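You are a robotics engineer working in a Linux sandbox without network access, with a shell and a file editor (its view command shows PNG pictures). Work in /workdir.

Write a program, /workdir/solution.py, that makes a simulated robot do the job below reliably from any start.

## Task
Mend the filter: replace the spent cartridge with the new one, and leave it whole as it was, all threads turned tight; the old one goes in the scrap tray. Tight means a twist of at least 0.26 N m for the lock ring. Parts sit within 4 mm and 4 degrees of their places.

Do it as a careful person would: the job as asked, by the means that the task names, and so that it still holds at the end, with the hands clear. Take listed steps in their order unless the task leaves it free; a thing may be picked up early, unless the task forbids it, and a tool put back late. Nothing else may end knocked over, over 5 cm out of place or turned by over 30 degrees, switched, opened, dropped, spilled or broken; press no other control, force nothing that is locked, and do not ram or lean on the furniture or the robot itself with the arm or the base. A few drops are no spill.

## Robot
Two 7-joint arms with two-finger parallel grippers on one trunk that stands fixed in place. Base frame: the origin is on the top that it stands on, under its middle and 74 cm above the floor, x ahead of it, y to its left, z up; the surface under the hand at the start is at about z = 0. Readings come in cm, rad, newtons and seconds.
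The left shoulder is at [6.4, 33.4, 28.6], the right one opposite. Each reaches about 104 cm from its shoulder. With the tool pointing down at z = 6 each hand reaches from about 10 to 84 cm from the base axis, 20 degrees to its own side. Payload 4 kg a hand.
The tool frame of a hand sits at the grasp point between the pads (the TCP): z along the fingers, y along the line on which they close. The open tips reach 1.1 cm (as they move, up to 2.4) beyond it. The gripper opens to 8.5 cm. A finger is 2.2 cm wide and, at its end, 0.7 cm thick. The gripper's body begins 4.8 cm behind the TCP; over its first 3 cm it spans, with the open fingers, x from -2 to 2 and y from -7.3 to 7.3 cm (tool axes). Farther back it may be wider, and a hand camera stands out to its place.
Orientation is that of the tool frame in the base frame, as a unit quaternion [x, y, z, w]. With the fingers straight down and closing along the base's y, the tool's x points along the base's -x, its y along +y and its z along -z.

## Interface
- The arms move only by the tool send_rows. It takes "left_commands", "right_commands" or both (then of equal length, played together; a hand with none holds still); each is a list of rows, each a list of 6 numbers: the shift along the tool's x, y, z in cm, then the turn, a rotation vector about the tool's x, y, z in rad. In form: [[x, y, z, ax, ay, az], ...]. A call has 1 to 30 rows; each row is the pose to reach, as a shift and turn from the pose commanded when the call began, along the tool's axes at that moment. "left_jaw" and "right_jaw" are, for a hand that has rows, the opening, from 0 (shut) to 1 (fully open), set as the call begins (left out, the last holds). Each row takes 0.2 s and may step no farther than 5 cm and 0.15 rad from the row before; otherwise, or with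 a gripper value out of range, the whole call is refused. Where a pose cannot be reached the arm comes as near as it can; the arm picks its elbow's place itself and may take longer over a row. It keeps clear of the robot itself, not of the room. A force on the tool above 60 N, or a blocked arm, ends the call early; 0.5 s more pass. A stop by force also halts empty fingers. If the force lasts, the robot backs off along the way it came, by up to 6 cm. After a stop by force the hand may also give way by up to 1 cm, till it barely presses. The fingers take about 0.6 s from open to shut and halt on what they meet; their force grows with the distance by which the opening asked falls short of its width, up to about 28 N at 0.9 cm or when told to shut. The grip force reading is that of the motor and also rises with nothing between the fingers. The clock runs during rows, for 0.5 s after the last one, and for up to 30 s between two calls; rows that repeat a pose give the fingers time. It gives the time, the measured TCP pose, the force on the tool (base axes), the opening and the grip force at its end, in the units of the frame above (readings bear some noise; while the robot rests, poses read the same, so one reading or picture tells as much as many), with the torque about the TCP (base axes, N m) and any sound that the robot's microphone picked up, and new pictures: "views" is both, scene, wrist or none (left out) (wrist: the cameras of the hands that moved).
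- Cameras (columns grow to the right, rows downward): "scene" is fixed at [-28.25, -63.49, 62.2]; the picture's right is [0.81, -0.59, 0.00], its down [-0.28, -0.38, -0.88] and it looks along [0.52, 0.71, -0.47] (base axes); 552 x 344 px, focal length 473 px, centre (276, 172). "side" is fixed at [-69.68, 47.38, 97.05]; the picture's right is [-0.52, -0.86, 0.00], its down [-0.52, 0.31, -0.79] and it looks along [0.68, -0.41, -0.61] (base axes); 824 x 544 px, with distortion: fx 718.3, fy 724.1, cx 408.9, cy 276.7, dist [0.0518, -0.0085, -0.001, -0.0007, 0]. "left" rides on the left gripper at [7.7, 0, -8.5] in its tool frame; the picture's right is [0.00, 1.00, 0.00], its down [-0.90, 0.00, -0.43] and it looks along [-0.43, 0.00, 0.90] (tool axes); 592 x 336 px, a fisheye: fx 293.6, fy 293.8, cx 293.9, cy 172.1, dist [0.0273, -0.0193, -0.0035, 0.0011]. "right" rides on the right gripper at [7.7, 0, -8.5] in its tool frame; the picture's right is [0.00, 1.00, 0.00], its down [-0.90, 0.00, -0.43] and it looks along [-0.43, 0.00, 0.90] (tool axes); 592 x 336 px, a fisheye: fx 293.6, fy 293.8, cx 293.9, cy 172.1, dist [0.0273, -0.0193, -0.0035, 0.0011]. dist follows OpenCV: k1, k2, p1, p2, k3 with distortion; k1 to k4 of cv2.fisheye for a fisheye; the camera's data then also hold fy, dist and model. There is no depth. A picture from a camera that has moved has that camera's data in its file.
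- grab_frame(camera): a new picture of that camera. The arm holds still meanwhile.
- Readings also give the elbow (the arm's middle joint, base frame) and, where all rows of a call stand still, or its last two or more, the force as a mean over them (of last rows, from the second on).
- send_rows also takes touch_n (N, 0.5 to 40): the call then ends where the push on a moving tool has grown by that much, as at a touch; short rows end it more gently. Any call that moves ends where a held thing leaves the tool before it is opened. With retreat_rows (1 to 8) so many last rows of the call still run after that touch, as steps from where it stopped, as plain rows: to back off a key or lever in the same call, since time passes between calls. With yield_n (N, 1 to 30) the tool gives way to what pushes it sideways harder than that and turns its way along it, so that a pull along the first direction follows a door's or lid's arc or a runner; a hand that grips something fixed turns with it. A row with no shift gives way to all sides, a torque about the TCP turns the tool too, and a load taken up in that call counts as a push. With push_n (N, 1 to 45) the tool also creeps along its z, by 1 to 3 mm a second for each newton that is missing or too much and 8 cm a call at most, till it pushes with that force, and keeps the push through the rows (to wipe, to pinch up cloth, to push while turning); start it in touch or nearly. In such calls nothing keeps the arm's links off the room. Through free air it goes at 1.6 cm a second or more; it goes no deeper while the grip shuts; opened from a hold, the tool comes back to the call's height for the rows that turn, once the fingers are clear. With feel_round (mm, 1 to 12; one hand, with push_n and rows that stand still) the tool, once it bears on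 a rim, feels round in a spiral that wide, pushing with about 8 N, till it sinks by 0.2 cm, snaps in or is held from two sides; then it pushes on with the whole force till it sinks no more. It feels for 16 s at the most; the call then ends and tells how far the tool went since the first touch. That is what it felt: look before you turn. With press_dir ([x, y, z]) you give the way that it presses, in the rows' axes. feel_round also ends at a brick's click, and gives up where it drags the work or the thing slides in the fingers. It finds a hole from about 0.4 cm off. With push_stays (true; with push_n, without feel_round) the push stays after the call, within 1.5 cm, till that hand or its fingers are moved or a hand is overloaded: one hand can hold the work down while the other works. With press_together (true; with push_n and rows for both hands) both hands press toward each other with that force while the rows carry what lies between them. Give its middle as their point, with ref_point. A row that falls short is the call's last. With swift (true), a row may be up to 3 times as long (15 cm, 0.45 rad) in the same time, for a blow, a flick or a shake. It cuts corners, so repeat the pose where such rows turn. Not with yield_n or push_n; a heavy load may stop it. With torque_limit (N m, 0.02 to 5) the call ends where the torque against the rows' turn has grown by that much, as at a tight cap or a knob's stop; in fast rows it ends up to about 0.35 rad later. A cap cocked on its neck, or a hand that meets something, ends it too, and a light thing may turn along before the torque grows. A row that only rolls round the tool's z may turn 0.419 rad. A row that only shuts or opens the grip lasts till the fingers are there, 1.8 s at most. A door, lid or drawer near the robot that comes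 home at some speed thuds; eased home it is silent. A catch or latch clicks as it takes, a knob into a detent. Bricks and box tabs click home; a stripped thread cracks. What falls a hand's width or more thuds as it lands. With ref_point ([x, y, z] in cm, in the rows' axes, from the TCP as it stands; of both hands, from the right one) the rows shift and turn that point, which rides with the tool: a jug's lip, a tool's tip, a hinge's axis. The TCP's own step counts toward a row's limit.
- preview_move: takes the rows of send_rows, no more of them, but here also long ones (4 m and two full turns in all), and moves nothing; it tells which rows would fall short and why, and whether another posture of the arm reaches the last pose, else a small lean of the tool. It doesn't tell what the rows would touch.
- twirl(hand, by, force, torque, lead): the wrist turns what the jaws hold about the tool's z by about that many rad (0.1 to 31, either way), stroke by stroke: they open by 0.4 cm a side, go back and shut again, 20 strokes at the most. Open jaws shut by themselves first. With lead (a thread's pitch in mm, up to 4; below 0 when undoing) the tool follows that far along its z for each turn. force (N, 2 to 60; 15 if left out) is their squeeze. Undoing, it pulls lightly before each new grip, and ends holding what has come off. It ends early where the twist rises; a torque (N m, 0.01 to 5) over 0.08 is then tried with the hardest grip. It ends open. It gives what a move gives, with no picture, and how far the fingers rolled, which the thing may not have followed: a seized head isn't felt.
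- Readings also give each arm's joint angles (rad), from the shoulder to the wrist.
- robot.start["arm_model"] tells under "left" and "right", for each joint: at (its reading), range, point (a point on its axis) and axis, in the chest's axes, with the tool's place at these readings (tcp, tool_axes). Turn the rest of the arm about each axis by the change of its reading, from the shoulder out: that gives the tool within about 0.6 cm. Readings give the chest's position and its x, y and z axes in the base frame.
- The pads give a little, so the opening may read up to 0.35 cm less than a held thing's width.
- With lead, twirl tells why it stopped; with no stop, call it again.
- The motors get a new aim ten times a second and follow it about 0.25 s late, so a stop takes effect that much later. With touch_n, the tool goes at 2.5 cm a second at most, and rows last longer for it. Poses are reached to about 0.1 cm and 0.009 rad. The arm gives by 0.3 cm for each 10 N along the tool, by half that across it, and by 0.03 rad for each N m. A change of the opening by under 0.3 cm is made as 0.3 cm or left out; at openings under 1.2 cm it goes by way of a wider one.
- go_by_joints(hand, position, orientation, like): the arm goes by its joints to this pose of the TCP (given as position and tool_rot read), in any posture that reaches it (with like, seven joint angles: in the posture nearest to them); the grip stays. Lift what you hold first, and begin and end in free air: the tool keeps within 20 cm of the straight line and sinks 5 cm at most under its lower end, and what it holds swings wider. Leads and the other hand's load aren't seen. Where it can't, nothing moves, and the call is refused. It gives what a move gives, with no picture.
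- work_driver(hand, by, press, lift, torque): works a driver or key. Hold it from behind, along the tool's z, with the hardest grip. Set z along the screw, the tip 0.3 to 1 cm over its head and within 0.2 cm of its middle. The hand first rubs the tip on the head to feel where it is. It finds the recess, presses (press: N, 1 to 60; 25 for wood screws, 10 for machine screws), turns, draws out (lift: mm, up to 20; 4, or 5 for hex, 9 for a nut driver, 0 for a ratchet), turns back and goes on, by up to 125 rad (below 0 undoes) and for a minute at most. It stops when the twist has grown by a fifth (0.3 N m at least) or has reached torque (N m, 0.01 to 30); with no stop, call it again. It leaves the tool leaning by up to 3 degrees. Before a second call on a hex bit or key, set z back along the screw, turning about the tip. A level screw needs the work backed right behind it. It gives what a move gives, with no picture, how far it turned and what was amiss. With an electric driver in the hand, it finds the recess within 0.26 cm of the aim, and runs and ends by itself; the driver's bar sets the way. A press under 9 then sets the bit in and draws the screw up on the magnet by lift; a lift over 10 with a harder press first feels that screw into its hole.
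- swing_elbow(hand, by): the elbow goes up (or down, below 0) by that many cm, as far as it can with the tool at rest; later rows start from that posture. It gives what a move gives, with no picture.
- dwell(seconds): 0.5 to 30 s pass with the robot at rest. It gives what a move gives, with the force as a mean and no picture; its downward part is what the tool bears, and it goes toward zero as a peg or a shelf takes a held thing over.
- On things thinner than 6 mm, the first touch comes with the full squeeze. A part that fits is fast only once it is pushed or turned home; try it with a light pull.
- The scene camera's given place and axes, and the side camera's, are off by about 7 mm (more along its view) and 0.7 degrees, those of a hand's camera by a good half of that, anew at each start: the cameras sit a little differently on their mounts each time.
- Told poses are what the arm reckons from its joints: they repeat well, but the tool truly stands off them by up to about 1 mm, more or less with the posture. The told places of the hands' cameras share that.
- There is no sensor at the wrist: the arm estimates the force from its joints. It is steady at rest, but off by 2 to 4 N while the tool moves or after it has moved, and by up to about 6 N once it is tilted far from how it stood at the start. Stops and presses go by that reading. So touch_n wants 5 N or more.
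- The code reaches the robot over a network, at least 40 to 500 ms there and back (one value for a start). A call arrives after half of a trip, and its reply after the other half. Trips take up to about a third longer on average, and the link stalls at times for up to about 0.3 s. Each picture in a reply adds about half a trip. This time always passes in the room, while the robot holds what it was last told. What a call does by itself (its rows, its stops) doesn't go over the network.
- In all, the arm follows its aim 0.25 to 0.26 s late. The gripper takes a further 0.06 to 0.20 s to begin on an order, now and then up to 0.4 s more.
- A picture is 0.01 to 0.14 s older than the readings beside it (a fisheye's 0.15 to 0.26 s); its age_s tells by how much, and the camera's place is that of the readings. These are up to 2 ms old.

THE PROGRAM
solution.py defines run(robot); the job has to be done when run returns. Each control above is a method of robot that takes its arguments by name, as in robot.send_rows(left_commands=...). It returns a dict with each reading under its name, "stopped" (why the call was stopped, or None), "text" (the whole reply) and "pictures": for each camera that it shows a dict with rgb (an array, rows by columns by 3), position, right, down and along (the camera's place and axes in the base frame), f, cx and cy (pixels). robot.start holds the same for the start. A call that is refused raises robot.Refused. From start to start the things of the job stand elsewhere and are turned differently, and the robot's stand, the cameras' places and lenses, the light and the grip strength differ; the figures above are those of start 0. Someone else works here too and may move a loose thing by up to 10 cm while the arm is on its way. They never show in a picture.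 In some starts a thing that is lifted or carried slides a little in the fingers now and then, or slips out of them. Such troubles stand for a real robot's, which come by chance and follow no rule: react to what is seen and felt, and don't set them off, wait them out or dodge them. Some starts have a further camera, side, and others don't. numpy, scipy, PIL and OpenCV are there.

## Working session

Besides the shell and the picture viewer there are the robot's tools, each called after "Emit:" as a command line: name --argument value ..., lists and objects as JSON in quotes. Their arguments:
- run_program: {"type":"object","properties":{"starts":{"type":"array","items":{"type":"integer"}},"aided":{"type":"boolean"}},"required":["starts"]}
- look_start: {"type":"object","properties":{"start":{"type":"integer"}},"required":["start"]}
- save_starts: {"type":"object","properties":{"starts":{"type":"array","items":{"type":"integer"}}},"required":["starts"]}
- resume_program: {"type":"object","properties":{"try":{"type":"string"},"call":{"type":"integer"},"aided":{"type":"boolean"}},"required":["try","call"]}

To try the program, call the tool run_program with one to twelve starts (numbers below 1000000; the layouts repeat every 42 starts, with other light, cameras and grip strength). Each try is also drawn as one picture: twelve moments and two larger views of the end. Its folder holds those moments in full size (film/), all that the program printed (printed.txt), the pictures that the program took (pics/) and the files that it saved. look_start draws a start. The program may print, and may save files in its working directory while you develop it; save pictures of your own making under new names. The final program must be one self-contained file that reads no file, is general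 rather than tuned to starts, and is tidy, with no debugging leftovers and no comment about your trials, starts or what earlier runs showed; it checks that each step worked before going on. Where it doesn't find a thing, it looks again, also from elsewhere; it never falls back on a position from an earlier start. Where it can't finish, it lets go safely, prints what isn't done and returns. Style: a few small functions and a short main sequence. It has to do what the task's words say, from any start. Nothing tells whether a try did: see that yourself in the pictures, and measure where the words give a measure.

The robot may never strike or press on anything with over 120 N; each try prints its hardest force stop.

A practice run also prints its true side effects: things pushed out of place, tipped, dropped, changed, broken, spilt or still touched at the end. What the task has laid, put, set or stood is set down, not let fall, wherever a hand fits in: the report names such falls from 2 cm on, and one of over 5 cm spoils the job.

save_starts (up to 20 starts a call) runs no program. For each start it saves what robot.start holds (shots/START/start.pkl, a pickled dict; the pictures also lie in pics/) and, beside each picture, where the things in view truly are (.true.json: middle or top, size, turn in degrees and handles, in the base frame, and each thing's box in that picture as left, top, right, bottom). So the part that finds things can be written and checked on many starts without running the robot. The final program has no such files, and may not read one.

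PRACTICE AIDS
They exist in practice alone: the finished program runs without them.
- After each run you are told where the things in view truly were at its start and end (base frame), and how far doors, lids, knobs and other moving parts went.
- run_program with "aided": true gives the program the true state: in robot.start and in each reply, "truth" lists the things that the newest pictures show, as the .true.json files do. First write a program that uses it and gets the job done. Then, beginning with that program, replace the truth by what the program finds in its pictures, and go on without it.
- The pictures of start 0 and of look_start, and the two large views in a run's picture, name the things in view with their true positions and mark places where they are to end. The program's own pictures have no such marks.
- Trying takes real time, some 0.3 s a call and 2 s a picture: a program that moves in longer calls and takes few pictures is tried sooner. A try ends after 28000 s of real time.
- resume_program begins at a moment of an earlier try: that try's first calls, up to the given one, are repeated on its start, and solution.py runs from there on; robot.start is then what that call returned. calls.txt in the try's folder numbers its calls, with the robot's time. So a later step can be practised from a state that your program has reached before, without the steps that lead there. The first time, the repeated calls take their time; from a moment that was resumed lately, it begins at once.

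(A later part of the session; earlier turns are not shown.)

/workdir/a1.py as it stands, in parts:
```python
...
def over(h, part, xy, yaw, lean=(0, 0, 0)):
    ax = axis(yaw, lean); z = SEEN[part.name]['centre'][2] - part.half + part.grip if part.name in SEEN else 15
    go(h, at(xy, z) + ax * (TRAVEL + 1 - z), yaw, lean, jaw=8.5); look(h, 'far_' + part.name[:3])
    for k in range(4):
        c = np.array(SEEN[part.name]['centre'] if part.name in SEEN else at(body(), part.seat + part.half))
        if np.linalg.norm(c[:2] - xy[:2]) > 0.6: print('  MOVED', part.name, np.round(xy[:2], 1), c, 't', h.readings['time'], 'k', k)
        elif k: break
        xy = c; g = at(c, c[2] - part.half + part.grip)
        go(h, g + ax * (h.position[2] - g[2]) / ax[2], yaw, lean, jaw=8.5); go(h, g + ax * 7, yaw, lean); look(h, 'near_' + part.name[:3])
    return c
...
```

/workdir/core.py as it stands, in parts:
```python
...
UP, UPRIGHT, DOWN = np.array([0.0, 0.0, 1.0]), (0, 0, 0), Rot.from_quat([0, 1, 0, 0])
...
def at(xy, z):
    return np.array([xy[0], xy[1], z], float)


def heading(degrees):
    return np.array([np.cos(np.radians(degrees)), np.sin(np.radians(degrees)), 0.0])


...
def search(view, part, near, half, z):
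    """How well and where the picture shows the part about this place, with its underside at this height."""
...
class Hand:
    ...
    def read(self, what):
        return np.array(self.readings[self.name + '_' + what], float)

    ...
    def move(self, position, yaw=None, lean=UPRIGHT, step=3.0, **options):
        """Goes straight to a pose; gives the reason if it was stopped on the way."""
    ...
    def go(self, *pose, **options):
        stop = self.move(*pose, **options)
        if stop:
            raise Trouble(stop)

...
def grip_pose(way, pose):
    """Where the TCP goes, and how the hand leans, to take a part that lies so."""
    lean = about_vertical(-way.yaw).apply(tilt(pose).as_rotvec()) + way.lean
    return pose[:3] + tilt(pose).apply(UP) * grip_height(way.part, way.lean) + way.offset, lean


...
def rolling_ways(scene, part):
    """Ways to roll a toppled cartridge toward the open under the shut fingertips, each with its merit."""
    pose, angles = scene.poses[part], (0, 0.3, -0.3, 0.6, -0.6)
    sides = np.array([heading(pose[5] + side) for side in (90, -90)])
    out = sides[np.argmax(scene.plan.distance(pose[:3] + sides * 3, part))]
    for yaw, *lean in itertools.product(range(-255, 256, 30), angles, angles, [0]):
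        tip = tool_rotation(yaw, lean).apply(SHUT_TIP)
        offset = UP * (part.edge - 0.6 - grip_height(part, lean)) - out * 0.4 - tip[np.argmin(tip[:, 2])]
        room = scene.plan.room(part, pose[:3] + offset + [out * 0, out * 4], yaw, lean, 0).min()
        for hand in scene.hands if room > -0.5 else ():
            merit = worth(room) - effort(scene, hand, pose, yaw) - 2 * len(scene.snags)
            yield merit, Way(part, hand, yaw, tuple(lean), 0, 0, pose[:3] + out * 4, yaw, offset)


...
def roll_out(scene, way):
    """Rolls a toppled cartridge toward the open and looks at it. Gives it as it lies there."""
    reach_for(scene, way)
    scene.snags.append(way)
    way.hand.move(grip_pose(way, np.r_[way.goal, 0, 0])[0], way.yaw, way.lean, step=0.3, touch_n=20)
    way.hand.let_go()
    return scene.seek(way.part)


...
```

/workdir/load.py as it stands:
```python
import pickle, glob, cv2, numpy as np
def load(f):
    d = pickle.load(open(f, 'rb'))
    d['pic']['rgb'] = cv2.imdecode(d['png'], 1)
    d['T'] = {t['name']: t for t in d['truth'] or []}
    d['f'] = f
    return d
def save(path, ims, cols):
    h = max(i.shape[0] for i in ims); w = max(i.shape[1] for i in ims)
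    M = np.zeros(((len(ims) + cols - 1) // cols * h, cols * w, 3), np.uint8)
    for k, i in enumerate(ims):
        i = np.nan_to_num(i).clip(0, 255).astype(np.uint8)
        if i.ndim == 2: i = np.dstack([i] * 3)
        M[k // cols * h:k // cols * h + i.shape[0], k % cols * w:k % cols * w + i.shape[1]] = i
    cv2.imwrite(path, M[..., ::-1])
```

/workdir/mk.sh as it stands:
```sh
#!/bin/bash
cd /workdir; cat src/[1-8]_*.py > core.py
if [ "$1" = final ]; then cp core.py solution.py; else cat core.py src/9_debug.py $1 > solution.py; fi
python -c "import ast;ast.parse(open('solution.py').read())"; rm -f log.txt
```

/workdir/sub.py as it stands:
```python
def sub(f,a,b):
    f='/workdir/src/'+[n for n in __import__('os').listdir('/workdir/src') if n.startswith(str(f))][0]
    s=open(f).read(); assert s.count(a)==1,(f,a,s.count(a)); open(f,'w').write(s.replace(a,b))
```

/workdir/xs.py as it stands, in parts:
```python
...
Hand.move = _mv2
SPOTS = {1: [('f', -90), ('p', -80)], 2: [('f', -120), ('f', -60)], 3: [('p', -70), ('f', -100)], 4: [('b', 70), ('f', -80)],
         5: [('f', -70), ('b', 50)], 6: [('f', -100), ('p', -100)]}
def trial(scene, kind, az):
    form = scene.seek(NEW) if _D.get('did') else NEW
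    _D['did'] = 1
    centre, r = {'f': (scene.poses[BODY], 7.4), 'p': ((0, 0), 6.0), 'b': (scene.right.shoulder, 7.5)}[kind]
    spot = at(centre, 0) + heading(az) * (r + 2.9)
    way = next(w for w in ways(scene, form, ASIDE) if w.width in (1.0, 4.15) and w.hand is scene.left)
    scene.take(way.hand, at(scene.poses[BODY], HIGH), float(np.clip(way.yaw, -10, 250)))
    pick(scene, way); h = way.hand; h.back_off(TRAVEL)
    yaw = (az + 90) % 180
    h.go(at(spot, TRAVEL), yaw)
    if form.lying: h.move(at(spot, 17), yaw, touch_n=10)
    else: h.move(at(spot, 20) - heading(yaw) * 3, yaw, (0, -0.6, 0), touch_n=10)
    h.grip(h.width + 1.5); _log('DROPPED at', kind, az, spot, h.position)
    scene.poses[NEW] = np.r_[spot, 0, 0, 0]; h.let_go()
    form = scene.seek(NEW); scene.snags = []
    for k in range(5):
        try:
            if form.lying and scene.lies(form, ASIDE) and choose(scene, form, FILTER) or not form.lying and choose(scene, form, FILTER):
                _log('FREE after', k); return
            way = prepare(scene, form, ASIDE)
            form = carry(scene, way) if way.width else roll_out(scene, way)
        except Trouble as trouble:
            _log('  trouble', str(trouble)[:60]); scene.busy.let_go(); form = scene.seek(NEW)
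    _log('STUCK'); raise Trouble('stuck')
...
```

```bash
cd /workdir && for d in runs/076_start*; do echo == $d; sed -n '/DROPPED/,$p' $d/log.txt | grep -v hang | cut -c1-128; done
```

```text
== runs/076_start1
  89.1 DROPPED at f -90 [16.62 -7.22  0.  ] [13.61 -7.2  20.04]
  98.2   v016 new [17.47 -7.2   0.  ] tilt 0 turn 1 err [0.07 0.1  0.  ] tilt 0 yaw 180.0 
 102.0 WAY new cartridge in the filter left yaw 91.0 90.0 pitch 0,-0.2 w 3.0 goal [16.62  3.08  6.7 ] room 1.8 previews 1
 102.0 FREE after 0
 104.8   v017 new [17.52 -7.29  0.  ] tilt 0 turn 0 err [0.12 0.01 0.  ] tilt 0 yaw 180.0 
 108.7   v018 new [17.45 -7.21  0.  ] tilt 0 turn 179 err [0.05 0.09 0.  ] tilt 0 yaw 180.0 
 115.3   v019 new [17.5  -7.21  0.  ] tilt 0 turn 179 err [0.1  0.09 0.  ] tilt 0 yaw 180.0 
 118.1   v020 new [17.59 -7.25  0.  ] tilt 0 turn 179 err [0.19 0.05 0.  ] tilt 0 yaw 180.0 
 140.2 DROPPED at p -80 [ 1.55 -8.76  0.  ] [-1.41 -9.3  20.01]
 153.0   v021 new [ 2.49 -8.67  0.  ] tilt 0 turn 7 err [0.19 0.03 0.  ] tilt 0 yaw 10.0 
 160.1 WAY new cartridge in the filter left yaw 97.0 90.0 pitch 0,-0.4 w 3.0 goal [16.62  3.08  6.7 ] room -0.4 previews 1
 160.1 FREE after 0
== runs/076_start2
  89.9 DROPPED at f -120 [16.34 -5.86  0.  ] [18.9  -7.34 19.97]
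 103.9   v016 new-lying [19.54 -7.46  0.  ] tilt 0 turn 328 err [0.14 0.14 0.  ] tilt 85 yaw -31.0 
 128.3 ROLL new cartridge aside left yaw 135 135 pitch -0.3,-0.3 w 0 goal [ 17.42 -10.85   0.  ] room 0.4 previews 3
 130.8   v017 new-lying [19.34 -7.26  0.  ] tilt 0 turn 328 err [-0.06  0.34  0.  ] tilt 85 yaw -31.0 
 139.2   v018 new-lying [19.34 -7.26  0.  ] tilt 0 turn 328 err [-0.06  0.34  0.  ] tilt 85 yaw -31.0 
 147.6     rolled to [ 17.16 -10.5    6.67] F [-2.3 -1.3  8.7]
 158.8   v019 new-lying [19.54 -7.46  0.  ] tilt 0 turn 328 err [-0.06  0.04  0.  ] tilt 85 yaw -44.0 
 184.1 ROLL new cartridge aside left yaw 105 105 pitch -0.3,-0.3 w 0 goal [ 17.42 -10.85   0.  ] room 0.4 previews 5
 186.7   v020 new-lying [19.54 -7.26  0.  ] tilt 0 turn 336 err [-0.06  0.24  0.  ] tilt 85 yaw -44.0 
 195.1   v021 new-lying [19.54 -7.26  0.  ] tilt 0 turn 336 err [-0.06  0.24  0.  ] tilt 85 yaw -44.0 
 203.5     rolled to [ 17.37 -10.41   6.66] F [-2.3 -0.2  7.5]
 219.1   v022 new-lying [19.74 -7.66  0.  ] tilt 0 turn 336 err [-0.06 -0.16  0.  ] tilt 85 yaw -68.0 
 234.2 WAY new cartridge aside left yaw -24.0 -24.0 pitch 0.4,0 w 4.15 goal [ 20. -12.   0.] room -0.8 previews 1
 236.7   v023 new-lying [19.74 -7.46  0.  ] tilt 0 turn 336 err [-0.06  0.04  0.  ] tilt 85 yaw -68.0 
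 246.6   v024 new-lying [19.94 -7.46  0.  ] tilt 0 turn 336 err [0.14 0.04 0.  ] tilt 85 yaw -68.0 
 263.2   v025 new-lying [19.74 -7.46  0.  ] tilt 0 turn 336 err [-0.06  0.04  0.  ] tilt 85 yaw -68.0 
 288.4 WAY new cartridge aside left yaw 156.0 156.0 pitch -0.4,0 w 4.15 goal [ 20. -12.   0.] room -1.0 previews 3
 290.8   v026 new-lying [19.54 -7.46  0.  ] tilt 0 turn 336 err [-0.26  0.04  0.  ] tilt 85 yaw -68.0 
 300.6   v027 new-lying [19.74 -7.26  0.  ] tilt 0 turn 336 err [-0.06  0.24  0.  ] tilt 85 yaw -68.0 
 316.8   v028 new-lying [19.74 -7.46  0.  ] tilt 0 turn 336 err [-0.06  0.04  0.  ] tilt 85 yaw -68.0 
 341.8 WAY new cartridge aside right yaw -24.0 -24.0 pitch 0.2,0.2 w 4.15 goal [ 23. -12.   0.] room -1.8 previews 10
 344.1   v029 new-lying [19.54 -7.66  0.  ] tilt 0 turn 336 err [-0.26 -0.16  0.  ] tilt 85 yaw -68.0 
 368.8   v030 new-lying [19.74 -7.46  0.  ] tilt 0 turn 336 err [-0.06  0.04  0.  ] tilt 85 yaw -68.0 
 368.8 STUCK
== runs/076_start3
  93.1 DROPPED at p -70 [ 3.04 -8.36  0.  ] [ 0.29 -9.38 19.97]
 102.5   v017 new-lying [ -1.96 -10.36   0.  ] tilt 0 turn 200 err [ 0.14 -0.06  0.  ] tilt 85 yaw -157.0 
 102.5 NOWAY new cartridge in the filter 0
 108.4 ROLL new cartridge aside left yaw 195 195 pitch -0.3,0 w 0 goal [ -0.59 -14.12   0.  ] room 0.0 previews 1
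 111.5   v018 new-lying [ -1.96 -10.16   0.  ] tilt 0 turn 200 err [0.14 0.14 0.  ] tilt 85 yaw -157.0 
 119.5   v019 new-lying [ -1.96 -10.16   0.  ] tilt 0 turn 200 err [0.14 0.14 0.  ] tilt 85 yaw -157.0 
 127.4     rolled to [ -1.71 -14.19   6.48] F [-0.1 -1.4  2. ]
 139.3   v020 new-lying [ -1.36 -11.96   0.  ] tilt 0 turn 200 err [0.14 0.14 0.  ] tilt 85 yaw 118.0 
 139.3 NOWAY new cartridge in the filter 0
 160.3 WAY new cartridge aside left yaw 20.0 20.0 pitch 0.2,0 w 4.15 goal [ 10. -12.   0.] room -0.3 previews 3
 163.4   v021 new-lying [ -1.36 -11.96   0.  ] tilt 0 turn 200 err [0.14 0.14 0.  ] tilt 85 yaw 118.0 
 172.8   v022 new-lying [ -1.36 -11.96   0.  ] tilt 0 turn 200 err [0.14 0.14 0.  ] tilt 85 yaw 118.0 
 203.4   v024 new-lying [ 10.  -11.8   0. ] tilt 0 turn 200 err [0.1 0.2 0. ] tilt 85 yaw 117.0 
 237.6 WAY new cartridge in the filter right yaw -160.0 -160.0 pitch 0,-0.2 w 4.15 goal [21.62  3.04 25.  ] room 2.4 previews 4
 237.6 FREE after 2
 244.4   v025 new-lying [  9.8 -12.    0. ] tilt 0 turn 200 err [-0.1 -0.   0. ] tilt 85 yaw 117.0 
 257.9   v026 new-lying [ 10.  -11.8   0. ] tilt 0 turn 200 err [0.1 0.2 0. ] tilt 85 yaw 117.0 
 267.4   v027 new-lying [ 10.2 -11.8   0. ] tilt 0 turn 200 err [0.3 0.2 0. ] tilt 85 yaw 117.0 
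 290.2 DROPPED at f -100 [19.83 -7.11  0.  ] [19.79 -7.06 19.55]
 299.1   v028 new-lying [21.03 -7.51  0.  ] tilt 0 turn 344 err [0.03 0.09 0.  ] tilt 85 yaw -102.0 
 305.0 ROLL new cartridge aside left yaw 75 75 pitch 0.3,-0.3 w 0 goal [ 19.92 -11.35   0.  ] room 0.4 previews 1
 307.2   v029 new-lying [21.03 -7.51  0.  ] tilt 0 turn 344 err [0.03 0.09 0.  ] tilt 85 yaw -102.0 
 315.4   v030 new-lying [21.03 -7.11  0.  ] tilt 0 turn 344 err [0.03 0.49 0.  ] tilt 85 yaw -102.0 
 323.6     rolled to [ 20.05 -10.71   6.52] F [-0.9 -1.   2.8]
 339.4   v031 new-lying [21.43 -9.31  0.  ] tilt 0 turn 336 err [0.13 0.09 0.  ] tilt 85 yaw 58.0 
 364.1 WAY new cartridge in the filter left yaw -24.0 -24.0 pitch 0.4,0 w 4.15 goal [21.62  3.04 25.  ] room 0.7 previews 3
 364.1 FREE after 1
== runs/076_start4
  93.0 DROPPED at b 70 [  9.79 -23.71   0.  ] [  9.97 -23.68  29.51]
 110.5   v016 new-lying [  0.99 -21.11   0.  ] tilt 0 turn 160 err [-0.21 -0.21  0.  ] tilt 85 yaw 150.0 
 118.8 WAY new cartridge in the filter left yaw 160.0 160.0 pitch 0.4,0.2 w 4.15 goal [16.33  2.9  25.  ] room 0.4 previews 1
 118.8 FREE after 0
 121.8   v017 new-lying [  0.99 -20.91   0.  ] tilt 0 turn 160 err [-0.21 -0.01  0.  ] tilt 85 yaw 150.0 
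 134.4   v018 new-lying [  1.19 -20.91   0.  ] tilt 0 turn 160 err [-0.01 -0.01  0.  ] tilt 85 yaw 150.0 
 143.9   v019 new-lying [  1.39 -21.11   0.  ] tilt 0 turn 160 err [ 0.19 -0.21  0.  ] tilt 85 yaw 150.0 
 164.7 DROPPED at f -80 [18.12 -7.25  0.  ] [18.03 -7.33 19.54]
 181.9   v020 new-lying [20.72 -6.65  0.  ] tilt 0 turn 192 err [-0.28 -0.25  0.  ] tilt 85 yaw -97.0 
 213.0 ROLL new cartridge aside right yaw -135 -135 pitch -0.6,0 w 0 goal [ 21.55 -10.56   0.  ] room 1.7 previews 5
 215.6   v021 new-lying [20.92 -6.45  0.  ] tilt 0 turn 184 err [-0.08 -0.05  0.  ] tilt 85 yaw -97.0 
 224.2   v022 new-lying [20.72 -6.45  0.  ] tilt 0 turn 184 err [-0.28 -0.05  0.  ] tilt 85 yaw -97.0 
 232.1     rolled to [ 21.3  -11.58   6.22] F [ 0.3 -0.1  0.1]
 256.6   v024 new-lying [20.72 -6.25  0.  ] tilt 0 turn 184 err [-0.18 -0.05  0.  ] tilt 85 yaw -94.0 
 281.4 ROLL new cartridge aside right yaw -105 -105 pitch -0.6,0 w 0 goal [ 21.   -10.24   0.  ] room 1.4 previews 4
 283.8   v025 new-lying [20.92 -6.25  0.  ] tilt 0 turn 192 err [ 0.02 -0.05  0.  ] tilt 85 yaw -94.0 
 292.4   v026 new-lying [20.72 -6.45  0.  ] tilt 0 turn 192 err [-0.18 -0.25  0.  ] tilt 85 yaw -94.0 
 300.3     rolled to [ 21.43 -11.06   6.14] F [0.6 0.  1.1]
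 317.3   v027 new-lying [20.92 -6.85  0.  ] tilt 0 turn 184 err [0.12 0.05 0.  ] tilt 85 yaw -112.0 
 340.7 WAY new cartridge aside left yaw 4.0 4.0 pitch 0.4,0 w 4.15 goal [ 22. -11.   0.] room -0.9 previews 3
 343.1   v028 new-lying [20.92 -7.05  0.  ] tilt 0 turn 192 err [ 0.12 -0.15  0.  ] tilt 85 yaw -112.0 
 352.6   v029 new-lying [20.92 -6.65  0.  ] tilt 0 turn 192 err [0.12 0.25 0.  ] tilt 85 yaw -112.0 
 366.4   v030 new-lying [20.72 -7.05  0.  ] tilt 0 turn 192 err [-0.08 -0.15  0.  ] tilt 85 yaw -112.0 
 394.6 WAY new cartridge aside left yaw 192.0 192.0 pitch -0.4,0 w 4.15 goal [ 22. -11.   0.] room -0.7 previews 4
 396.9   v031 new-lying [20.72 -7.05  0.  ] tilt 0 turn 192 err [-0.08 -0.15  0.  ] tilt 85 yaw -112.0 
 406.4   v032 new-lying [20.52 -6.85  0.  ] tilt 0 turn 192 err [-0.28  0.05  0.  ] tilt 85 yaw -112.0 
 421.4   v033 new-lying [20.52 -7.05  0.  ] tilt 0 turn 192 err [-0.28 -0.15  0.  ] tilt 85 yaw -112.0 
 445.6 WAY new cartridge aside right yaw 12.0 12.0 pitch 0.4,0.2 w 4.15 goal [ 22. -11.   0.] room -0.7 previews 4
 450.7   v034 new-lying [20.92 -6.85  0.  ] tilt 0 turn 184 err [0.12 0.05 0.  ] tilt 85 yaw -112.0 
 460.3   v035 new-lying [21.12 -6.85  0.  ] tilt 0 turn 184 err [0.32 0.05 0.  ] tilt 85 yaw -112.0 
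 490.4   v037 new-lying [ 21.4 -10.4   0. ] tilt 0 turn 192 err [0.1 0.1 0. ] tilt 85 yaw -134.0 
 490.4 STUCK
== runs/076_start5
  89.3 DROPPED at f -70 [20.11 -6.7   0.  ] [17.3  -7.78 20.  ]
  98.3   v016 new [21.01 -6.26  0.  ] tilt 0 turn 19 err [0.11 0.04 0.  ] tilt 0 yaw 20.0 
 102.2 WAY new cartridge in the filter left yaw 109.0 90.0 pitch 0,-0.2 w 3.0 goal [16.59  2.98  6.7 ] room 1.6 previews 1
 102.2 FREE after 0
 105.1   v017 new [21.04 -6.32  0.  ] tilt 0 turn 20 err [ 0.14 -0.02  0.  ] tilt 0 yaw 20.0 
 109.7   v018 new [20.96 -6.35  0.  ] tilt 0 turn 19 err [ 0.06 -0.05  0.  ] tilt 0 yaw 20.0 
 116.4   v019 new [21.05 -6.35  0.  ] tilt 0 turn 18 err [ 0.15 -0.05  0.  ] tilt 0 yaw 20.0 
 119.3   v020 new [21.1  -6.37  0.  ] tilt 0 turn 18 err [ 0.2  -0.07  0.  ] tilt 0 yaw 20.0 
 133.8 DROPPED at b 50 [ 13.01 -25.45   0.  ] [ 13.38 -25.67  28.59]
 142.3   v021 new-lying [ 16.81 -40.05   0.  ] tilt 0 turn 296 err [ 0.01 -0.15  0.  ] tilt 85 yaw 28.0 
 162.9 WAY new cartridge aside left yaw 116.0 116.0 pitch 0.2,0.2 w 4.15 goal [ 21. -23.   0.] room -9.0 previews 9
 166.8   v022 new-lying [ 16.81 -39.85   0.  ] tilt 0 turn 296 err [0.01 0.05 0.  ] tilt 85 yaw 28.0 
 176.2   v023 new-lying [ 16.81 -39.85   0.  ] tilt 0 turn 296 err [0.01 0.05 0.  ] tilt 85 yaw 28.0 
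 207.1   v025 new-lying [ 21.2 -23.    0. ] tilt 0 turn 296 err [0.  0.1 0. ] tilt 85 yaw 28.0 
 207.1 NOWAY new cartridge in the filter 0
 212.8 WAY new cartridge aside left yaw 116.0 116.0 pitch 0 w 4.15 goal [ 21. -20.   0.] room 1.5 previews 1
 216.0   v026 new-lying [ 21.2 -22.8   0. ] tilt 0 turn 296 err [0.  0.3 0. ] tilt 85 yaw 28.0 
 225.4   v027 new-lying [ 21.2 -22.8   0. ] tilt 0 turn 296 err [0.  0.3 0. ] tilt 85 yaw 28.0 
 256.3   v029 new-lying [ 21.2 -20.    0. ] tilt 0 turn 296 err [0.  0.2 0. ] tilt 85 yaw 29.0 
 280.2 WAY new cartridge in the filter right yaw -64.0 -64.0 pitch -0.2,0 w 4.15 goal [16.59  2.98 25.  ] room 2.4 previews 5
 280.2 FREE after 2
== runs/076_start6
```

```bash
cd /workdir && for d in runs/076_start{2,3,4}; do echo == $d; sed -n '/DROPPED/,$p' $d/log.txt | grep -e stop -e ROLL -e WAY -e trouble -e LETGO -e rolled | cut -c1-110; done; python - <<'E'
from load import *
ims=[load(sorted(glob.glob(f'runs/076_start{s}/v0{n}*.pkl'))[0])['pic']['rgb'] for s,n in ((2,18),(2,24),(4,22),(4,29))]
save('c.png',ims,2)
E
```

```text
== runs/076_start2
 128.3 ROLL new cartridge aside left yaw 135 135 pitch -0.3,-0.3 w 0 goal [ 17.42 -10.85   0.  ] room 0.4 prev
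 147.6     rolled to [ 17.16 -10.5    6.67] F [-2.3 -1.3  8.7]
 184.1 ROLL new cartridge aside left yaw 105 105 pitch -0.3,-0.3 w 0 goal [ 17.42 -10.85   0.  ] room 0.4 prev
 203.5     rolled to [ 17.37 -10.41   6.66] F [-2.3 -0.2  7.5]
 234.2 WAY new cartridge aside left yaw -24.0 -24.0 pitch 0.4,0 w 4.15 goal [ 20. -12.   0.] room -0.8 preview
 250.2   stop send_rows left [19.42 -8.57  5.37] w 5.88 stopped in row 12 (left hand): the force on the tool c
 250.2   trouble stopped in row 12 (left hand): the force on the tool changed
 288.4 WAY new cartridge aside left yaw 156.0 156.0 pitch -0.4,0 w 4.15 goal [ 20. -12.   0.] room -1.0 previe
 303.9   stop send_rows left [19.18 -8.52  5.73] w 5.88 stopped in row 11 (left hand): the force on the tool c
 303.9   trouble stopped in row 11 (left hand): the force on the tool changed
 341.8 WAY new cartridge aside right yaw -24.0 -24.0 pitch 0.2,0.2 w 4.15 goal [ 23. -12.   0.] room -1.8 prev
 352.4   stop send_rows right [20.42 -9.77 12.99] w 8.52 stopped in row 10 (right hand): the force on the tool
 352.4   trouble stopped in row 10 (right hand): the force on the tool change
== runs/076_start3
 102.5 NOWAY new cartridge in the filter 0
 108.4 ROLL new cartridge aside left yaw 195 195 pitch -0.3,0 w 0 goal [ -0.59 -14.12   0.  ] room 0.0 preview
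 123.6   stop send_rows left [ -3.15 -10.13   6.73] w 0.0 stopped in row 16 (left hand): the force on the tool
 127.4     rolled to [ -1.71 -14.19   6.48] F [-0.1 -1.4  2. ]
 139.3 NOWAY new cartridge in the filter 0
 160.3 WAY new cartridge aside left yaw 20.0 20.0 pitch 0.2,0 w 4.15 goal [ 10. -12.   0.] room -0.3 previews 
 198.7   stop send_rows left [ 10.02 -12.03   2.77] w 4.08 stopped in row 9 (left hand): the force on the tool
 237.6 WAY new cartridge in the filter right yaw -160.0 -160.0 pitch 0,-0.2 w 4.15 goal [21.62  3.04 25.  ] ro
 288.9   stop send_rows left [19.79 -7.1  19.58] w 4.04 stopped in row 5 (left hand): the force on the tool ch
 305.0 ROLL new cartridge aside left yaw 75 75 pitch 0.3,-0.3 w 0 goal [ 19.92 -11.35   0.  ] room 0.4 preview
 323.6     rolled to [ 20.05 -10.71   6.52] F [-0.9 -1.   2.8]
 364.1 WAY new cartridge in the filter left yaw -24.0 -24.0 pitch 0.4,0 w 4.15 goal [21.62  3.04 25.  ] room 0
== runs/076_start4
 118.8 WAY new cartridge in the filter left yaw 160.0 160.0 pitch 0.4,0.2 w 4.15 goal [16.33  2.9  25.  ] room
 163.2   stop send_rows left [18.03 -7.3  19.54] w 4.08 stopped in row 5 (left hand): the force on the tool ch
 213.0 ROLL new cartridge aside right yaw -135 -135 pitch -0.6,0 w 0 goal [ 21.55 -10.56   0.  ] room 1.7 prev
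 228.3   stop send_rows right [20.62 -7.62  6.72] w 0.0 stopped in row 15 (right hand): the force on the tool 
 232.1     rolled to [ 21.3  -11.58   6.22] F [ 0.3 -0.1  0.1]
 281.4 ROLL new cartridge aside right yaw -105 -105 pitch -0.6,0 w 0 goal [ 21.   -10.24   0.  ] room 1.4 prev
 296.7   stop send_rows right [21.35 -7.33  6.51] w 0.0 stopped in row 17 (right hand): the force on the tool 
 300.3     rolled to [ 21.43 -11.06   6.14] F [0.6 0.  1.1]
 340.7 WAY new cartridge aside left yaw 4.0 4.0 pitch 0.4,0 w 4.15 goal [ 22. -11.   0.] room -0.9 previews 3
 355.9   stop send_rows left [21.07 -7.91  5.56] w 5.87 stopped in row 11 (left hand): the force on the tool c
 355.9   trouble stopped in row 11 (left hand): the force on the tool changed
 394.6 WAY new cartridge aside left yaw 192.0 192.0 pitch -0.4,0 w 4.15 goal [ 22. -11.   0.] room -0.7 previe
 409.8   stop send_rows left [20.84 -7.91  5.24] w 6.0 stopped in row 12 (left hand): the force on the tool ch
 409.8   trouble stopped in row 12 (left hand): the force on the tool changed
 445.6 WAY new cartridge aside right yaw 12.0 12.0 pitch 0.4,0.2 w 4.15 goal [ 22. -11.   0.] room -0.7 previe
 464.0   stop send_rows right [21.53 -7.33  4.28] w 5.93 stopped in row 14 (right hand): the force on the tool
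 485.7   stop send_rows right [ 21.9  -10.97   4.38] w 4.01 stopped in row 7 (right hand): the force on the to
```

View /workdir/c.png

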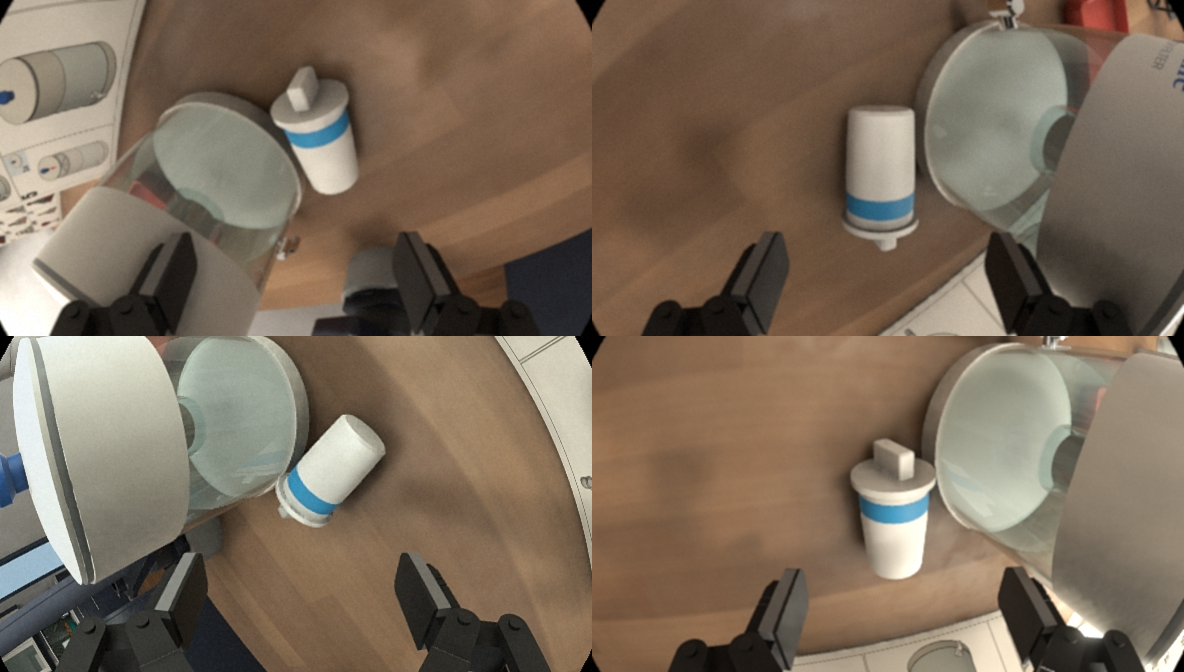

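```bash
cd /workdir && python - <<'E'
from sub import sub
sub(6,"- out * 0.4 - tip[","- out * 0.8 - tip[")
sub(6,'''    way.hand.move(grip_pose(way, np.r_[way.goal, 0, 0])[0], way.yaw, way.lean, step=0.3, touch_n=20)
''','''    start, out = way.hand.position, way.goal - scene.poses[way.part][:3]
    for shift in (-UP * 0.5, out - UP * 1.1, out + UP * 3):
        way.hand.go(start + shift, way.yaw, way.lean, step=0.4, touch_n=30)
''')
s=open('xs.py').read()
s=s.replace("(0, -0.6, 0)","(0, -0.95, 0)").replace("heading(yaw) * 3","heading(yaw) * 5").replace("at(spot, 20)","at(spot, 19)").replace("range(5)","range(4)")
s=s.replace("""{1: [('f', -90), ('p', -80)], 2: [('f', -120), ('f', -60)], 3: [('p', -70), ('f', -100)], 4: [('b', 70), ('f', -80)],
         5: [('f', -70), ('b', 50)], 6: [('f', -100), ('p', -100)]}""","""{1: [('f', -90), ('p', -80)], 2: [('f', -120), ('f', -60)], 3: [('p', -70), ('f', -100)], 4: [('f', -80), ('f', -110)],
         5: [('f', -70), ('p', -100)], 6: [('f', -100), ('f', -80)]}""")
open('xs.py','w').write(s)
E
./mk.sh xs.py
```

```text
(no output)
```

Emit:
run_program --starts '[1,2,3,4,5,12]' --aided true

```text
start 1: the program ran to its end; ended at 85 s after 38 calls; force stops 0; side effects: none; picture: runs/077_start1/film.png
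truly, at the start (base frame, cm): new cartridge middle [5.4, -11.5, 4.3], turned -36.0 degrees; grit sieve middle [16.5, 3.0, 16.6], turned -90.0 degrees; filter lid middle [16.5, 3.0, 18.9], turned -90.0 degrees; scrap top [16.5, 19.5, 0.4], turned -90.0 degrees; leaflet middle [39.4, -12.1, 13.3], turned -83.0 degrees; water filter middle [15.0, 3.0, 8.6], turned -90.0 degrees; scrap tray middle [16.5, 19.5, 1.3], turned -90.0 degrees; strainer basket middle [25.0, 44.5, 3.7], turned -90.0 degrees
truly, at the end (base frame, cm): new cartridge middle [12.8, -14.7, 4.3], turned -28.0 degrees; grit sieve middle [16.5, 3.0, 16.6], turned -90.0 degrees; filter lid middle [16.5, 3.0, 18.9], turned -90.0 degrees; spent cartridge middle [16.5, 3.0, 11.0], turned -90.0 degrees; scrap top [16.5, 19.5, 0.4], turned -90.0 degrees; juice bottle middle [31.5, -46.5, 6.4], turned -90.0 degrees; leaflet middle [47.9, 57.0, 13.3], turned -90.0 degrees; juice bottle middle [31.5, -55.0, 6.4], turned -90.0 degrees; juice bottle middle [23.5, -46.5, 6.4], turned -90.0 degrees; juice bottle middle [23.5, -55.0, 6.4], turned -90.0 degrees; pusher middle [28.0, 56.0, 4.5], turned -90.0 degrees; strainer basket middle [25.0, 44.5, 3.7], turned -90.0 degrees; juice bottle middle [15.5, -46.5, 6.4], turned -90.0 degrees; juice bottle middle [15.5, -55.0, 6.4], turned -90.0 degrees
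Stopped: the new cartridge is not where it was. Not done: trial; trial

start 2: the program ran to its end; ended at 387 s after 148 calls; force stops 1, the hardest at 60 N; side effects: none; picture: runs/077_start2/film.png
truly, at the start (base frame, cm): new cartridge middle [18.5, -11.5, 4.3], turned -39.0 degrees; grit sieve middle [21.5, 3.0, 16.6], turned -90.0 degrees; filter lid middle [21.5, 3.0, 18.9], turned -90.0 degrees; scrap top [21.5, 19.5, 0.4], turned -90.0 degrees; leaflet middle [44.3, 1.8, 13.3], turned -81.0 degrees; water filter middle [20.0, 3.0, 8.6], turned -90.0 degrees; strainer basket middle [30.0, 44.5, 3.7], turned -90.0 degrees; leaflet middle [52.8, 57.0, 13.3], turned -90.0 degrees; pusher middle [33.0, 56.0, 4.5], turned -90.0 degrees
truly, at the end (base frame, cm): new cartridge middle [19.1, -6.2, 2.2], turned -116.0 degrees; grit sieve middle [21.6, 3.2, 16.6], turned -89.0 degrees; filter lid middle [21.6, 3.3, 18.9], turned -90.0 degrees; scrap top [21.5, 19.5, 0.4], turned -90.0 degrees; juice bottle middle [36.5, -46.5, 6.4], turned -90.0 degrees; juice bottle middle [28.5, -46.5, 6.4], turned -90.0 degrees; juice bottle middle [36.5, -55.0, 6.4], turned -90.0 degrees; juice bottle middle [28.5, -55.0, 6.4], turned -90.0 degrees; juice bottle middle [20.5, -46.5, 6.4], turned -90.0 degrees; pusher middle [33.0, 56.0, 4.5], turned -90.0 degrees; leaflet middle [52.8, 57.0, 13.3], turned -90.0 degrees; strainer basket middle [30.0, 44.5, 3.7], turned -90.0 degrees; juice bottle middle [20.5, -55.0, 6.4], turned -90.0 degrees
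Stopped: stuck. Not done: trial; trial

start 3: the program ran to its end; ended at 87 s after 41 calls; force stops 0; side effects: none; picture: runs/077_start3/film.png
truly, at the start (base frame, cm): new cartridge middle [17.2, -18.8, 4.3], turned -69.0 degrees; grit sieve middle [21.5, 3.0, 16.6], turned -90.0 degrees; filter lid middle [21.5, 3.0, 18.9], turned -90.0 degrees; scrap top [21.5, 19.5, 0.4], turned -90.0 degrees; leaflet middle [47.1, -11.8, 13.3], turned -73.0 degrees; water filter middle [20.0, 3.0, 8.6], turned -90.0 degrees; scrap tray middle [21.5, 19.5, 1.3], turned -90.0 degrees; strainer basket middle [30.0, 44.5, 3.7], turned -90.0 degrees
truly, at the end (base frame, cm): new cartridge middle [20.2, -14.7, 4.3], turned -68.0 degrees; grit sieve middle [21.5, 3.0, 16.6], turned -90.0 degrees; filter lid middle [21.5, 3.0, 18.9], turned -90.0 degrees; spent cartridge middle [21.5, 3.0, 11.0], turned -90.0 degrees; scrap top [21.5, 19.5, 0.4], turned -90.0 degrees; juice bottle middle [36.5, -46.5, 6.4], turned -90.0 degrees; juice bottle middle [28.5, -46.5, 6.4], turned -90.0 degrees; juice bottle middle [36.5, -55.0, 6.4], turned -90.0 degrees; juice bottle middle [28.5, -55.0, 6.4], turned -90.0 degrees; juice bottle middle [20.5, -46.5, 6.4], turned -90.0 degrees; pusher middle [33.0, 56.0, 4.5], turned -90.0 degrees; strainer basket middle [30.0, 44.5, 3.7], turned -90.0 degrees; leaflet middle [52.9, 57.0, 13.3], turned -90.0 degrees; juice bottle middle [20.5, -55.0, 6.4], turned -90.0 degrees
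Stopped: the new cartridge is not where it was. Not done: trial; trial

start 4: the program ran to its end; ended at 241 s after 95 calls; force stops 0; side effects: none; picture: runs/077_start4/film.png
truly, at the start (base frame, cm): new cartridge middle [9.4, -13.5, 4.3], turned 35.0 degrees; grit sieve middle [16.5, 3.0, 16.6], turned -90.0 degrees; filter lid middle [16.5, 3.0, 18.9], turned -90.0 degrees; scrap top [16.5, 19.5, 0.4], turned -90.0 degrees; leaflet middle [45.2, -4.1, 13.3], turned -96.0 degrees; water filter middle [15.0, 3.0, 8.6], turned -90.0 degrees; scrap tray middle [16.5, 19.5, 1.3], turned -90.0 degrees; strainer basket middle [25.0, 44.5, 3.7], turned -90.0 degrees
truly, at the end (base frame, cm): new cartridge middle [11.0, -8.4, 2.2], turned -112.0 degrees; grit sieve middle [16.6, 3.2, 16.6], turned -90.0 degrees; filter lid middle [16.6, 3.4, 18.9], turned -90.0 degrees; scrap top [16.5, 19.5, 0.4], turned -90.0 degrees; juice bottle middle [31.5, -46.5, 6.4], turned -90.0 degrees; leaflet middle [47.9, 57.0, 13.3], turned -90.0 degrees; juice bottle middle [31.5, -55.0, 6.4], turned -90.0 degrees; juice bottle middle [23.5, -46.5, 6.4], turned -90.0 degrees; juice bottle middle [23.5, -55.0, 6.4], turned -90.0 degrees; pusher middle [28.0, 56.0, 4.5], turned -90.0 degrees; strainer basket middle [25.0, 44.5, 3.7], turned -90.0 degrees; juice bottle middle [15.5, -46.5, 6.4], turned -90.0 degrees; juice bottle middle [15.5, -55.0, 6.4], turned -90.0 degrees
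The filter is mended.

start 5: the program ran to its end; ended at 250 s after 90 calls; force stops 0; side effects: none; picture: runs/077_start5/film.png
truly, at the start (base frame, cm): new cartridge middle [1.3, -12.5, 4.3], turned 99.0 degrees; grit sieve middle [16.5, 3.0, 16.6], turned -90.0 degrees; filter lid middle [16.5, 3.0, 18.9], turned -90.0 degrees; scrap top [16.5, 19.5, 0.4], turned -90.0 degrees; leaflet middle [38.6, -10.0, 13.3], turned -89.0 degrees; water filter middle [15.0, 3.0, 8.6], turned -90.0 degrees; scrap tray middle [16.5, 19.5, 1.3], turned -90.0 degrees; strainer basket middle [25.0, 44.5, 3.7], turned -90.0 degrees
truly, at the end (base frame, cm): new cartridge middle [13.3, -12.4, 2.2], turned -142.0 degrees; grit sieve middle [16.5, 3.0, 16.6], turned -90.0 degrees; filter lid middle [16.5, 3.0, 18.9], turned -90.0 degrees; scrap top [16.5, 19.5, 0.4], turned -90.0 degrees; juice bottle middle [31.5, -46.5, 6.4], turned -90.0 degrees; juice bottle middle [31.5, -55.0, 6.4], turned -90.0 degrees; leaflet middle [47.9, 57.0, 13.3], turned -90.0 degrees; juice bottle middle [23.5, -46.5, 6.4], turned -90.0 degrees; juice bottle middle [23.5, -55.0, 6.4], turned -90.0 degrees; pusher middle [28.0, 56.0, 4.5], turned -90.0 degrees; strainer basket middle [25.0, 44.5, 3.7], turned -90.0 degrees; juice bottle middle [15.5, -46.5, 6.4], turned -90.0 degrees; juice bottle middle [15.5, -55.0, 6.4], turned -90.0 degrees
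The filter is mended.

start 12: the program ran to its end; ended at 191 s after 74 calls; force stops 0; side effects: none; picture: runs/077_start12/film.png
truly, at the start (base frame, cm): new cartridge middle [14.0, -15.2, 4.3], turned -133.0 degrees; grit sieve middle [16.5, 3.0, 16.6], turned -90.0 degrees; filter lid middle [16.5, 3.0, 18.9], turned -90.0 degrees; scrap top [16.5, 19.5, 0.4], turned -90.0 degrees; leaflet middle [44.0, -1.0, 13.3], turned -94.0 degrees; water filter middle [15.0, 3.0, 8.6], turned -90.0 degrees
truly, at the end (base frame, cm): new cartridge middle [12.7, -8.0, 4.3], turned -174.0 degrees; grit sieve middle [16.4, 3.2, 16.6], turned -90.0 degrees; filter lid middle [16.5, 3.4, 18.9], turned -89.0 degrees; scrap top [16.5, 19.5, 0.4], turned -90.0 degrees; juice bottle middle [31.5, -46.5, 6.4], turned -90.0 degrees; leaflet middle [47.9, 57.0, 13.3], turned -90.0 degrees; juice bottle middle [31.5, -55.0, 6.4], turned -90.0 degrees; juice bottle middle [23.5, -46.5, 6.4], turned -90.0 degrees; juice bottle middle [23.5, -55.0, 6.4], turned -90.0 degrees; pusher middle [28.0, 56.0, 4.5], turned -90.0 degrees; strainer basket middle [25.0, 44.5, 3.7], turned -90.0 degrees; juice bottle middle [15.5, -46.5, 6.4], turned -90.0 degrees; juice bottle middle [15.5, -55.0, 6.4], turned -90.0 degrees
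The filter is mended.
```

```bash
cd /workdir && cat > rl.py <<'E'
import sys,glob,re
for d in sorted(glob.glob(f'runs/{sys.argv[1]}_start*')):
    print('==',d); on=False; want=False
    for l in open(d+'/log.txt'):
        on|='DROPPED' in l
        if not on: continue
        if re.search(r' v\d+ ',l):
            if want: print(l[:52].rstrip(), l.split('yaw')[-1].rstrip()); want=False
        elif re.search('DROPPED|ROLL|WAY |trouble|FREE|STUCK',l): print(re.sub(r'new cartridge | previews.*|goal \[.*?\] ','',l)[:100].rstrip()); want|=bool(re.search('DROPPED|trouble',l))
        elif 'rolled' in l: want=True
        elif ' stop ' in l: print(l[:50].rstrip())
E
python rl.py 077
```

```text
== runs/077_start1
== runs/077_start12
  84.5 DROPPED at f -100 [14.77 -7.2   0.  ] [19.71 -8.06 18.97]
  98.7   v016 new-lying [21.77 -8.4   0.  ] tilt 0 t  172.0
 109.3 WAY in the filter right yaw -8.0 -8.0 pitch 0.2,0.2 w 4.15 room 0.6
 109.3 FREE after 0
 159.8   stop send_rows left [18.32 -7.2  19.57] w
 161.4 DROPPED at f -80 [18.34 -7.2   0.  ] [18.33 -7.24 19.58]
 178.2   v020 new [12.78 -8.07  0.  ] tilt 0 turn 5  -174.0
 185.3 WAY in the filter left yaw 95.0 90.0 pitch 0,-0.2 w 3.0 room 2.0
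 185.3 FREE after 0
== runs/077_start2
 104.2 DROPPED at f -120 [16.34 -5.87  0.  ] [20.7  -8.4  18.99]
 121.8   v016 new-lying [18.94 -7.27  0.  ] tilt 0 t  140.0
 152.5 ROLL aside left yaw 45 45 pitch 0,-0.6 w 0 room 1.4
 167.9   stop send_rows left [19.03 -8.1   6.9 ] w
 224.6 ROLL aside left yaw 15 15 pitch 0.3,-0.6 w 0 room 0.5
 240.1   stop send_rows left [18.84 -7.15  6.87] w
 254.4   stop send_rows left [  7.97 -16.52  25.07
 255.2   stop send_rows left [  7.87 -16.5   24.88
 294.3 WAY aside left yaw -24.0 -24.0 pitch 0.4,0 w 4.15 room -1.7
 306.2   stop send_rows left [17.77 -9.14 10.72] w
 308.9   stop send_rows left [18.18 -8.49  8.26] w
 308.9   trouble stopped in row 8 (left hand): the force on the tool changed
 323.4   v026 new-lying [18.94 -6.27  0.  ] tilt 0 t  -116.0
 351.0 WAY aside left yaw 156.0 156.0 pitch -0.4,0 w 4.15 room -1.9
 362.8   stop send_rows left [17.65 -9.01 11.21] w
 364.3   stop send_rows left [17.67 -8.93 11.25] w
 364.3   trouble stopped in row 2 (left hand): the force on the tool changed
 373.8   v029 new-lying [18.94 -6.27  0.  ] tilt 0 t  -116.0
 373.8 STUCK
== runs/077_start3
== runs/077_start4
  97.1 DROPPED at f -80 [18.12 -7.25  0.  ] [13.2  -8.15 19.05]
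 107.9   v016 new-lying [11.92 -8.65  0.  ] tilt 0 t  12.0
 117.6 WAY in the filter left yaw 192.0 192.0 pitch -0.2,0.2 w 4.15 room 0.5
 117.6 FREE after 0
 166.1   stop send_rows left [12.81 -6.82 19.52] w
 167.5 DROPPED at f -110 [12.81 -6.78  0.  ] [12.8  -6.86 19.52]
 177.3   v020 new-lying [11.41 -6.38  0.  ] tilt 0 t  96.0
 196.3 ROLL aside left yaw 45 45 pitch 0.3,-0.3 w 0 room -0.0
 211.2   stop send_rows left [12.11 -5.09  6.84] w
 235.9 WAY in the filter left yaw -16.0 -16.0 pitch 0.4,0.2 w 4.15 room 0.8
 235.9 FREE after 1
== runs/077_start5
  90.7 DROPPED at f -70 [20.12 -6.7   0.  ] [15.4  -8.39 19.02]
 100.5   v016 new-lying [17.32 -7.7   0.  ] tilt 0 t  -5.0
 115.4 ROLL aside right yaw -135 -135 pitch -0.6,0 w 0 room 2.0
 130.2   stop send_rows right [16.67 -8.73  7.03]
 169.9 WAY in the filter left yaw 208.0 208.0 pitch -0.2,0.2 w 4.15 room 0.3
 169.9 FREE after 1
 220.0 DROPPED at p -100 [-1.55 -8.76  0.  ] [-1.53 -8.78 17.02]
 234.8   v023 new-lying [ 13.45 -12.56   0.  ] tilt  -142.0
 241.9 WAY in the filter left yaw 136.0 136.0 pitch 0 w 4.15 room 2.2
 241.9 FREE after 0
```

```bash
cd /workdir && sed -n '/DROPPED/,$p' runs/077_start2/log.txt | cut -c1-190 | head -32; grep -A6 ROLL runs/077_start{4,5}/log.txt | cut -c24-150; ls runs/077_start2/film
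```

```text
 104.2 DROPPED at f -120 [16.34 -5.87  0.  ] [20.7  -8.4  18.99]
 121.8   v016 new-lying [18.94 -7.27  0.  ] tilt 0 turn 328 err [-0.06 -0.07  0.  ] tilt 85 yaw 140.0 
 152.5 ROLL new cartridge aside left yaw 45 45 pitch 0,-0.6 w 0 goal [ 16.82 -10.66   0.  ] room 1.4 previews 4
 155.0   v017 new-lying [19.14 -7.07  0.  ] tilt 0 turn 336 err [0.14 0.13 0.  ] tilt 85 yaw 140.0 
 163.8   v018 new-lying [18.54 -7.87  0.  ] tilt 0 turn 336 err [-0.46 -0.67  0.  ] tilt 85 yaw 140.0 BAD
 167.9   stop send_rows left [19.03 -8.1   6.9 ] w 0.0 stopped in row 15 (left hand): the force on the tool changed by as much as was asked; the  
 188.5   v019 new-lying [19.14 -6.67  0.  ] tilt 0 turn 328 err [-0.06  0.03  0.  ] tilt 85 yaw -131.0 
 224.6 ROLL new cartridge aside left yaw 15 15 pitch 0.3,-0.6 w 0 goal [ 17.02 -10.06   0.  ] room 0.5 previews 20
 227.1   v020 new-lying [19.34 -6.67  0.  ] tilt 0 turn 328 err [0.14 0.03 0.  ] tilt 85 yaw -131.0 
 235.8   v021 new-lying [18.94 -7.47  0.  ] tilt 0 turn 328 err [-0.26 -0.77  0.  ] tilt 85 yaw -131.0 BAD
 240.1   stop send_rows left [18.84 -7.15  6.87] w 0.0 stopped in row 16 (left hand): the force on the tool changed by as much as was asked; the  
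 254.4   stop send_rows left [  7.97 -16.52  25.07] w 8.08 stopped in row 2 (left hand): the force on the tool passed its limit at 60 N (the readings 
 255.2   stop send_rows left [  7.87 -16.5   24.88] w 8.08 stopped in row 1 (left hand): the arm was blocked (hand on the other arm); the commanded p 
 282.7   v023 new-lying [18.94 -6.47  0.  ] tilt 0 turn 336 err [-0.16 -0.27  0.  ] tilt 85 yaw -116.0 
 294.3 WAY new cartridge aside left yaw -24.0 -24.0 pitch 0.4,0 w 4.15 goal [ 20. -12.   0.] room -1.7 previews 1
 296.8   v024 new-lying [19.14 -6.27  0.  ] tilt 0 turn 336 err [ 0.04 -0.07  0.  ] tilt 85 yaw -116.0 
 306.2   stop send_rows left [17.77 -9.14 10.72] w 8.52 stopped in row 11 (left hand): the force on the tool changed by as much as was asked; the  
 306.2   v025 new-lying [19.14 -6.27  0.  ] tilt 0 turn 336 err [ 0.04 -0.07  0.  ] tilt 85 yaw -116.0 
 308.9   stop send_rows left [18.18 -8.49  8.26] w 5.96 stopped in row 8 (left hand): the force on the tool changed by as much as was asked; the c 
 308.9   trouble stopped in row 8 (left hand): the force on the tool changed 
 323.4   v026 new-lying [18.94 -6.27  0.  ] tilt 0 turn 336 err [-0.16 -0.07  0.  ] tilt 85 yaw -116.0 
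 351.0 WAY new cartridge aside left yaw 156.0 156.0 pitch -0.4,0 w 4.15 goal [ 20. -12.   0.] room -1.9 previews 3
 353.5   v027 new-lying [18.94 -6.27  0.  ] tilt 0 turn 336 err [-0.16 -0.07  0.  ] tilt 85 yaw -116.0 
 362.8   stop send_rows left [17.65 -9.01 11.21] w 8.52 stopped in row 11 (left hand): the force on the tool changed by as much as was asked; the  
 362.8   v028 new-lying [18.94 -6.07  0.  ] tilt 0 turn 336 err [-0.16  0.13  0.  ] tilt 85 yaw -116.0 
 364.3   stop send_rows left [17.67 -8.93 11.25] w 6.0 stopped in row 2 (left hand): the force on the tool changed by as much as was asked; the c 
 364.3   trouble stopped in row 2 (left hand): the force on the tool changed 
 373.8   v029 new-lying [18.94 -6.27  0.  ] tilt 0 turn 328 err [-0.16 -0.07  0.  ] tilt 85 yaw -116.0 
 373.8 STUCK
: 196.3 ROLL new cartridge aside left yaw 45 45 pitch 0.3,-0.3 w 0 goal [ 10.31 -10.23   0.  ] room -0.0 previews 3
- 198.7   v021 new-lying [11.41 -6.18  0.  ] tilt 0 turn 352 err [-0.29  0.02  0.  ] tilt 85 yaw 96.0 
- 207.0   v022 new-lying [11.61 -5.78  0.  ] tilt 0 turn 352 err [-0.09  0.42  0.  ] tilt 85 yaw 96.0 
- 211.2   stop send_rows left [12.11 -5.09  6.84] w 0.0 stopped in row 16 (left hand): the force on the tool changed by as much
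- 230.9   v023 new-lying [10.81 -8.38  0.  ] tilt 0 turn 344 err [-0.19  0.02  0.  ] tilt 85 yaw -112.0 
- 235.9 WAY new cartridge in the filter left yaw -16.0 -16.0 pitch 0.4,0.2 w 4.15 goal [16.33  2.9  25.  ] room 0.8 previews 1
- 235.9 FREE after 1

: 115.4 ROLL new cartridge aside right yaw -135 -135 pitch -0.6,0 w 0 goal [ 18.69 -11.45   0.  ] room 2.0 previews 1
- 117.8   v017 new-lying [16.92 -7.7   0.  ] tilt 0 turn 200 err [-0.18  0.2   0.  ] tilt 85 yaw -5.0 
- 126.3   v018 new-lying [16.72 -7.9   0.  ] tilt 0 turn 200 err [-0.38  0.    0.  ] tilt 85 yaw -5.0 
- 130.2   stop send_rows right [16.67 -8.73  7.03] w 0.0 stopped in row 15 (right hand): the force on the tool changed by as mu
- 150.4   v019 new-lying [17.52 -9.5   0.  ] tilt 0 turn 208 err [-0.08  0.    0.  ] tilt 85 yaw -59.0 
- 169.9 WAY new cartridge in the filter left yaw 208.0 208.0 pitch -0.2,0.2 w 4.15 goal [16.6   2.98 25.  ] room 0.3 previews 1
- 169.9 FREE after 1
00_0s.png
01_21s.png
02_49s.png
03_77s.png
04_95s.png
05_115s.png
06_148s.png
07_184s.png
08_236s.png
09_279s.png
10_334s.png
11_387s.png
```

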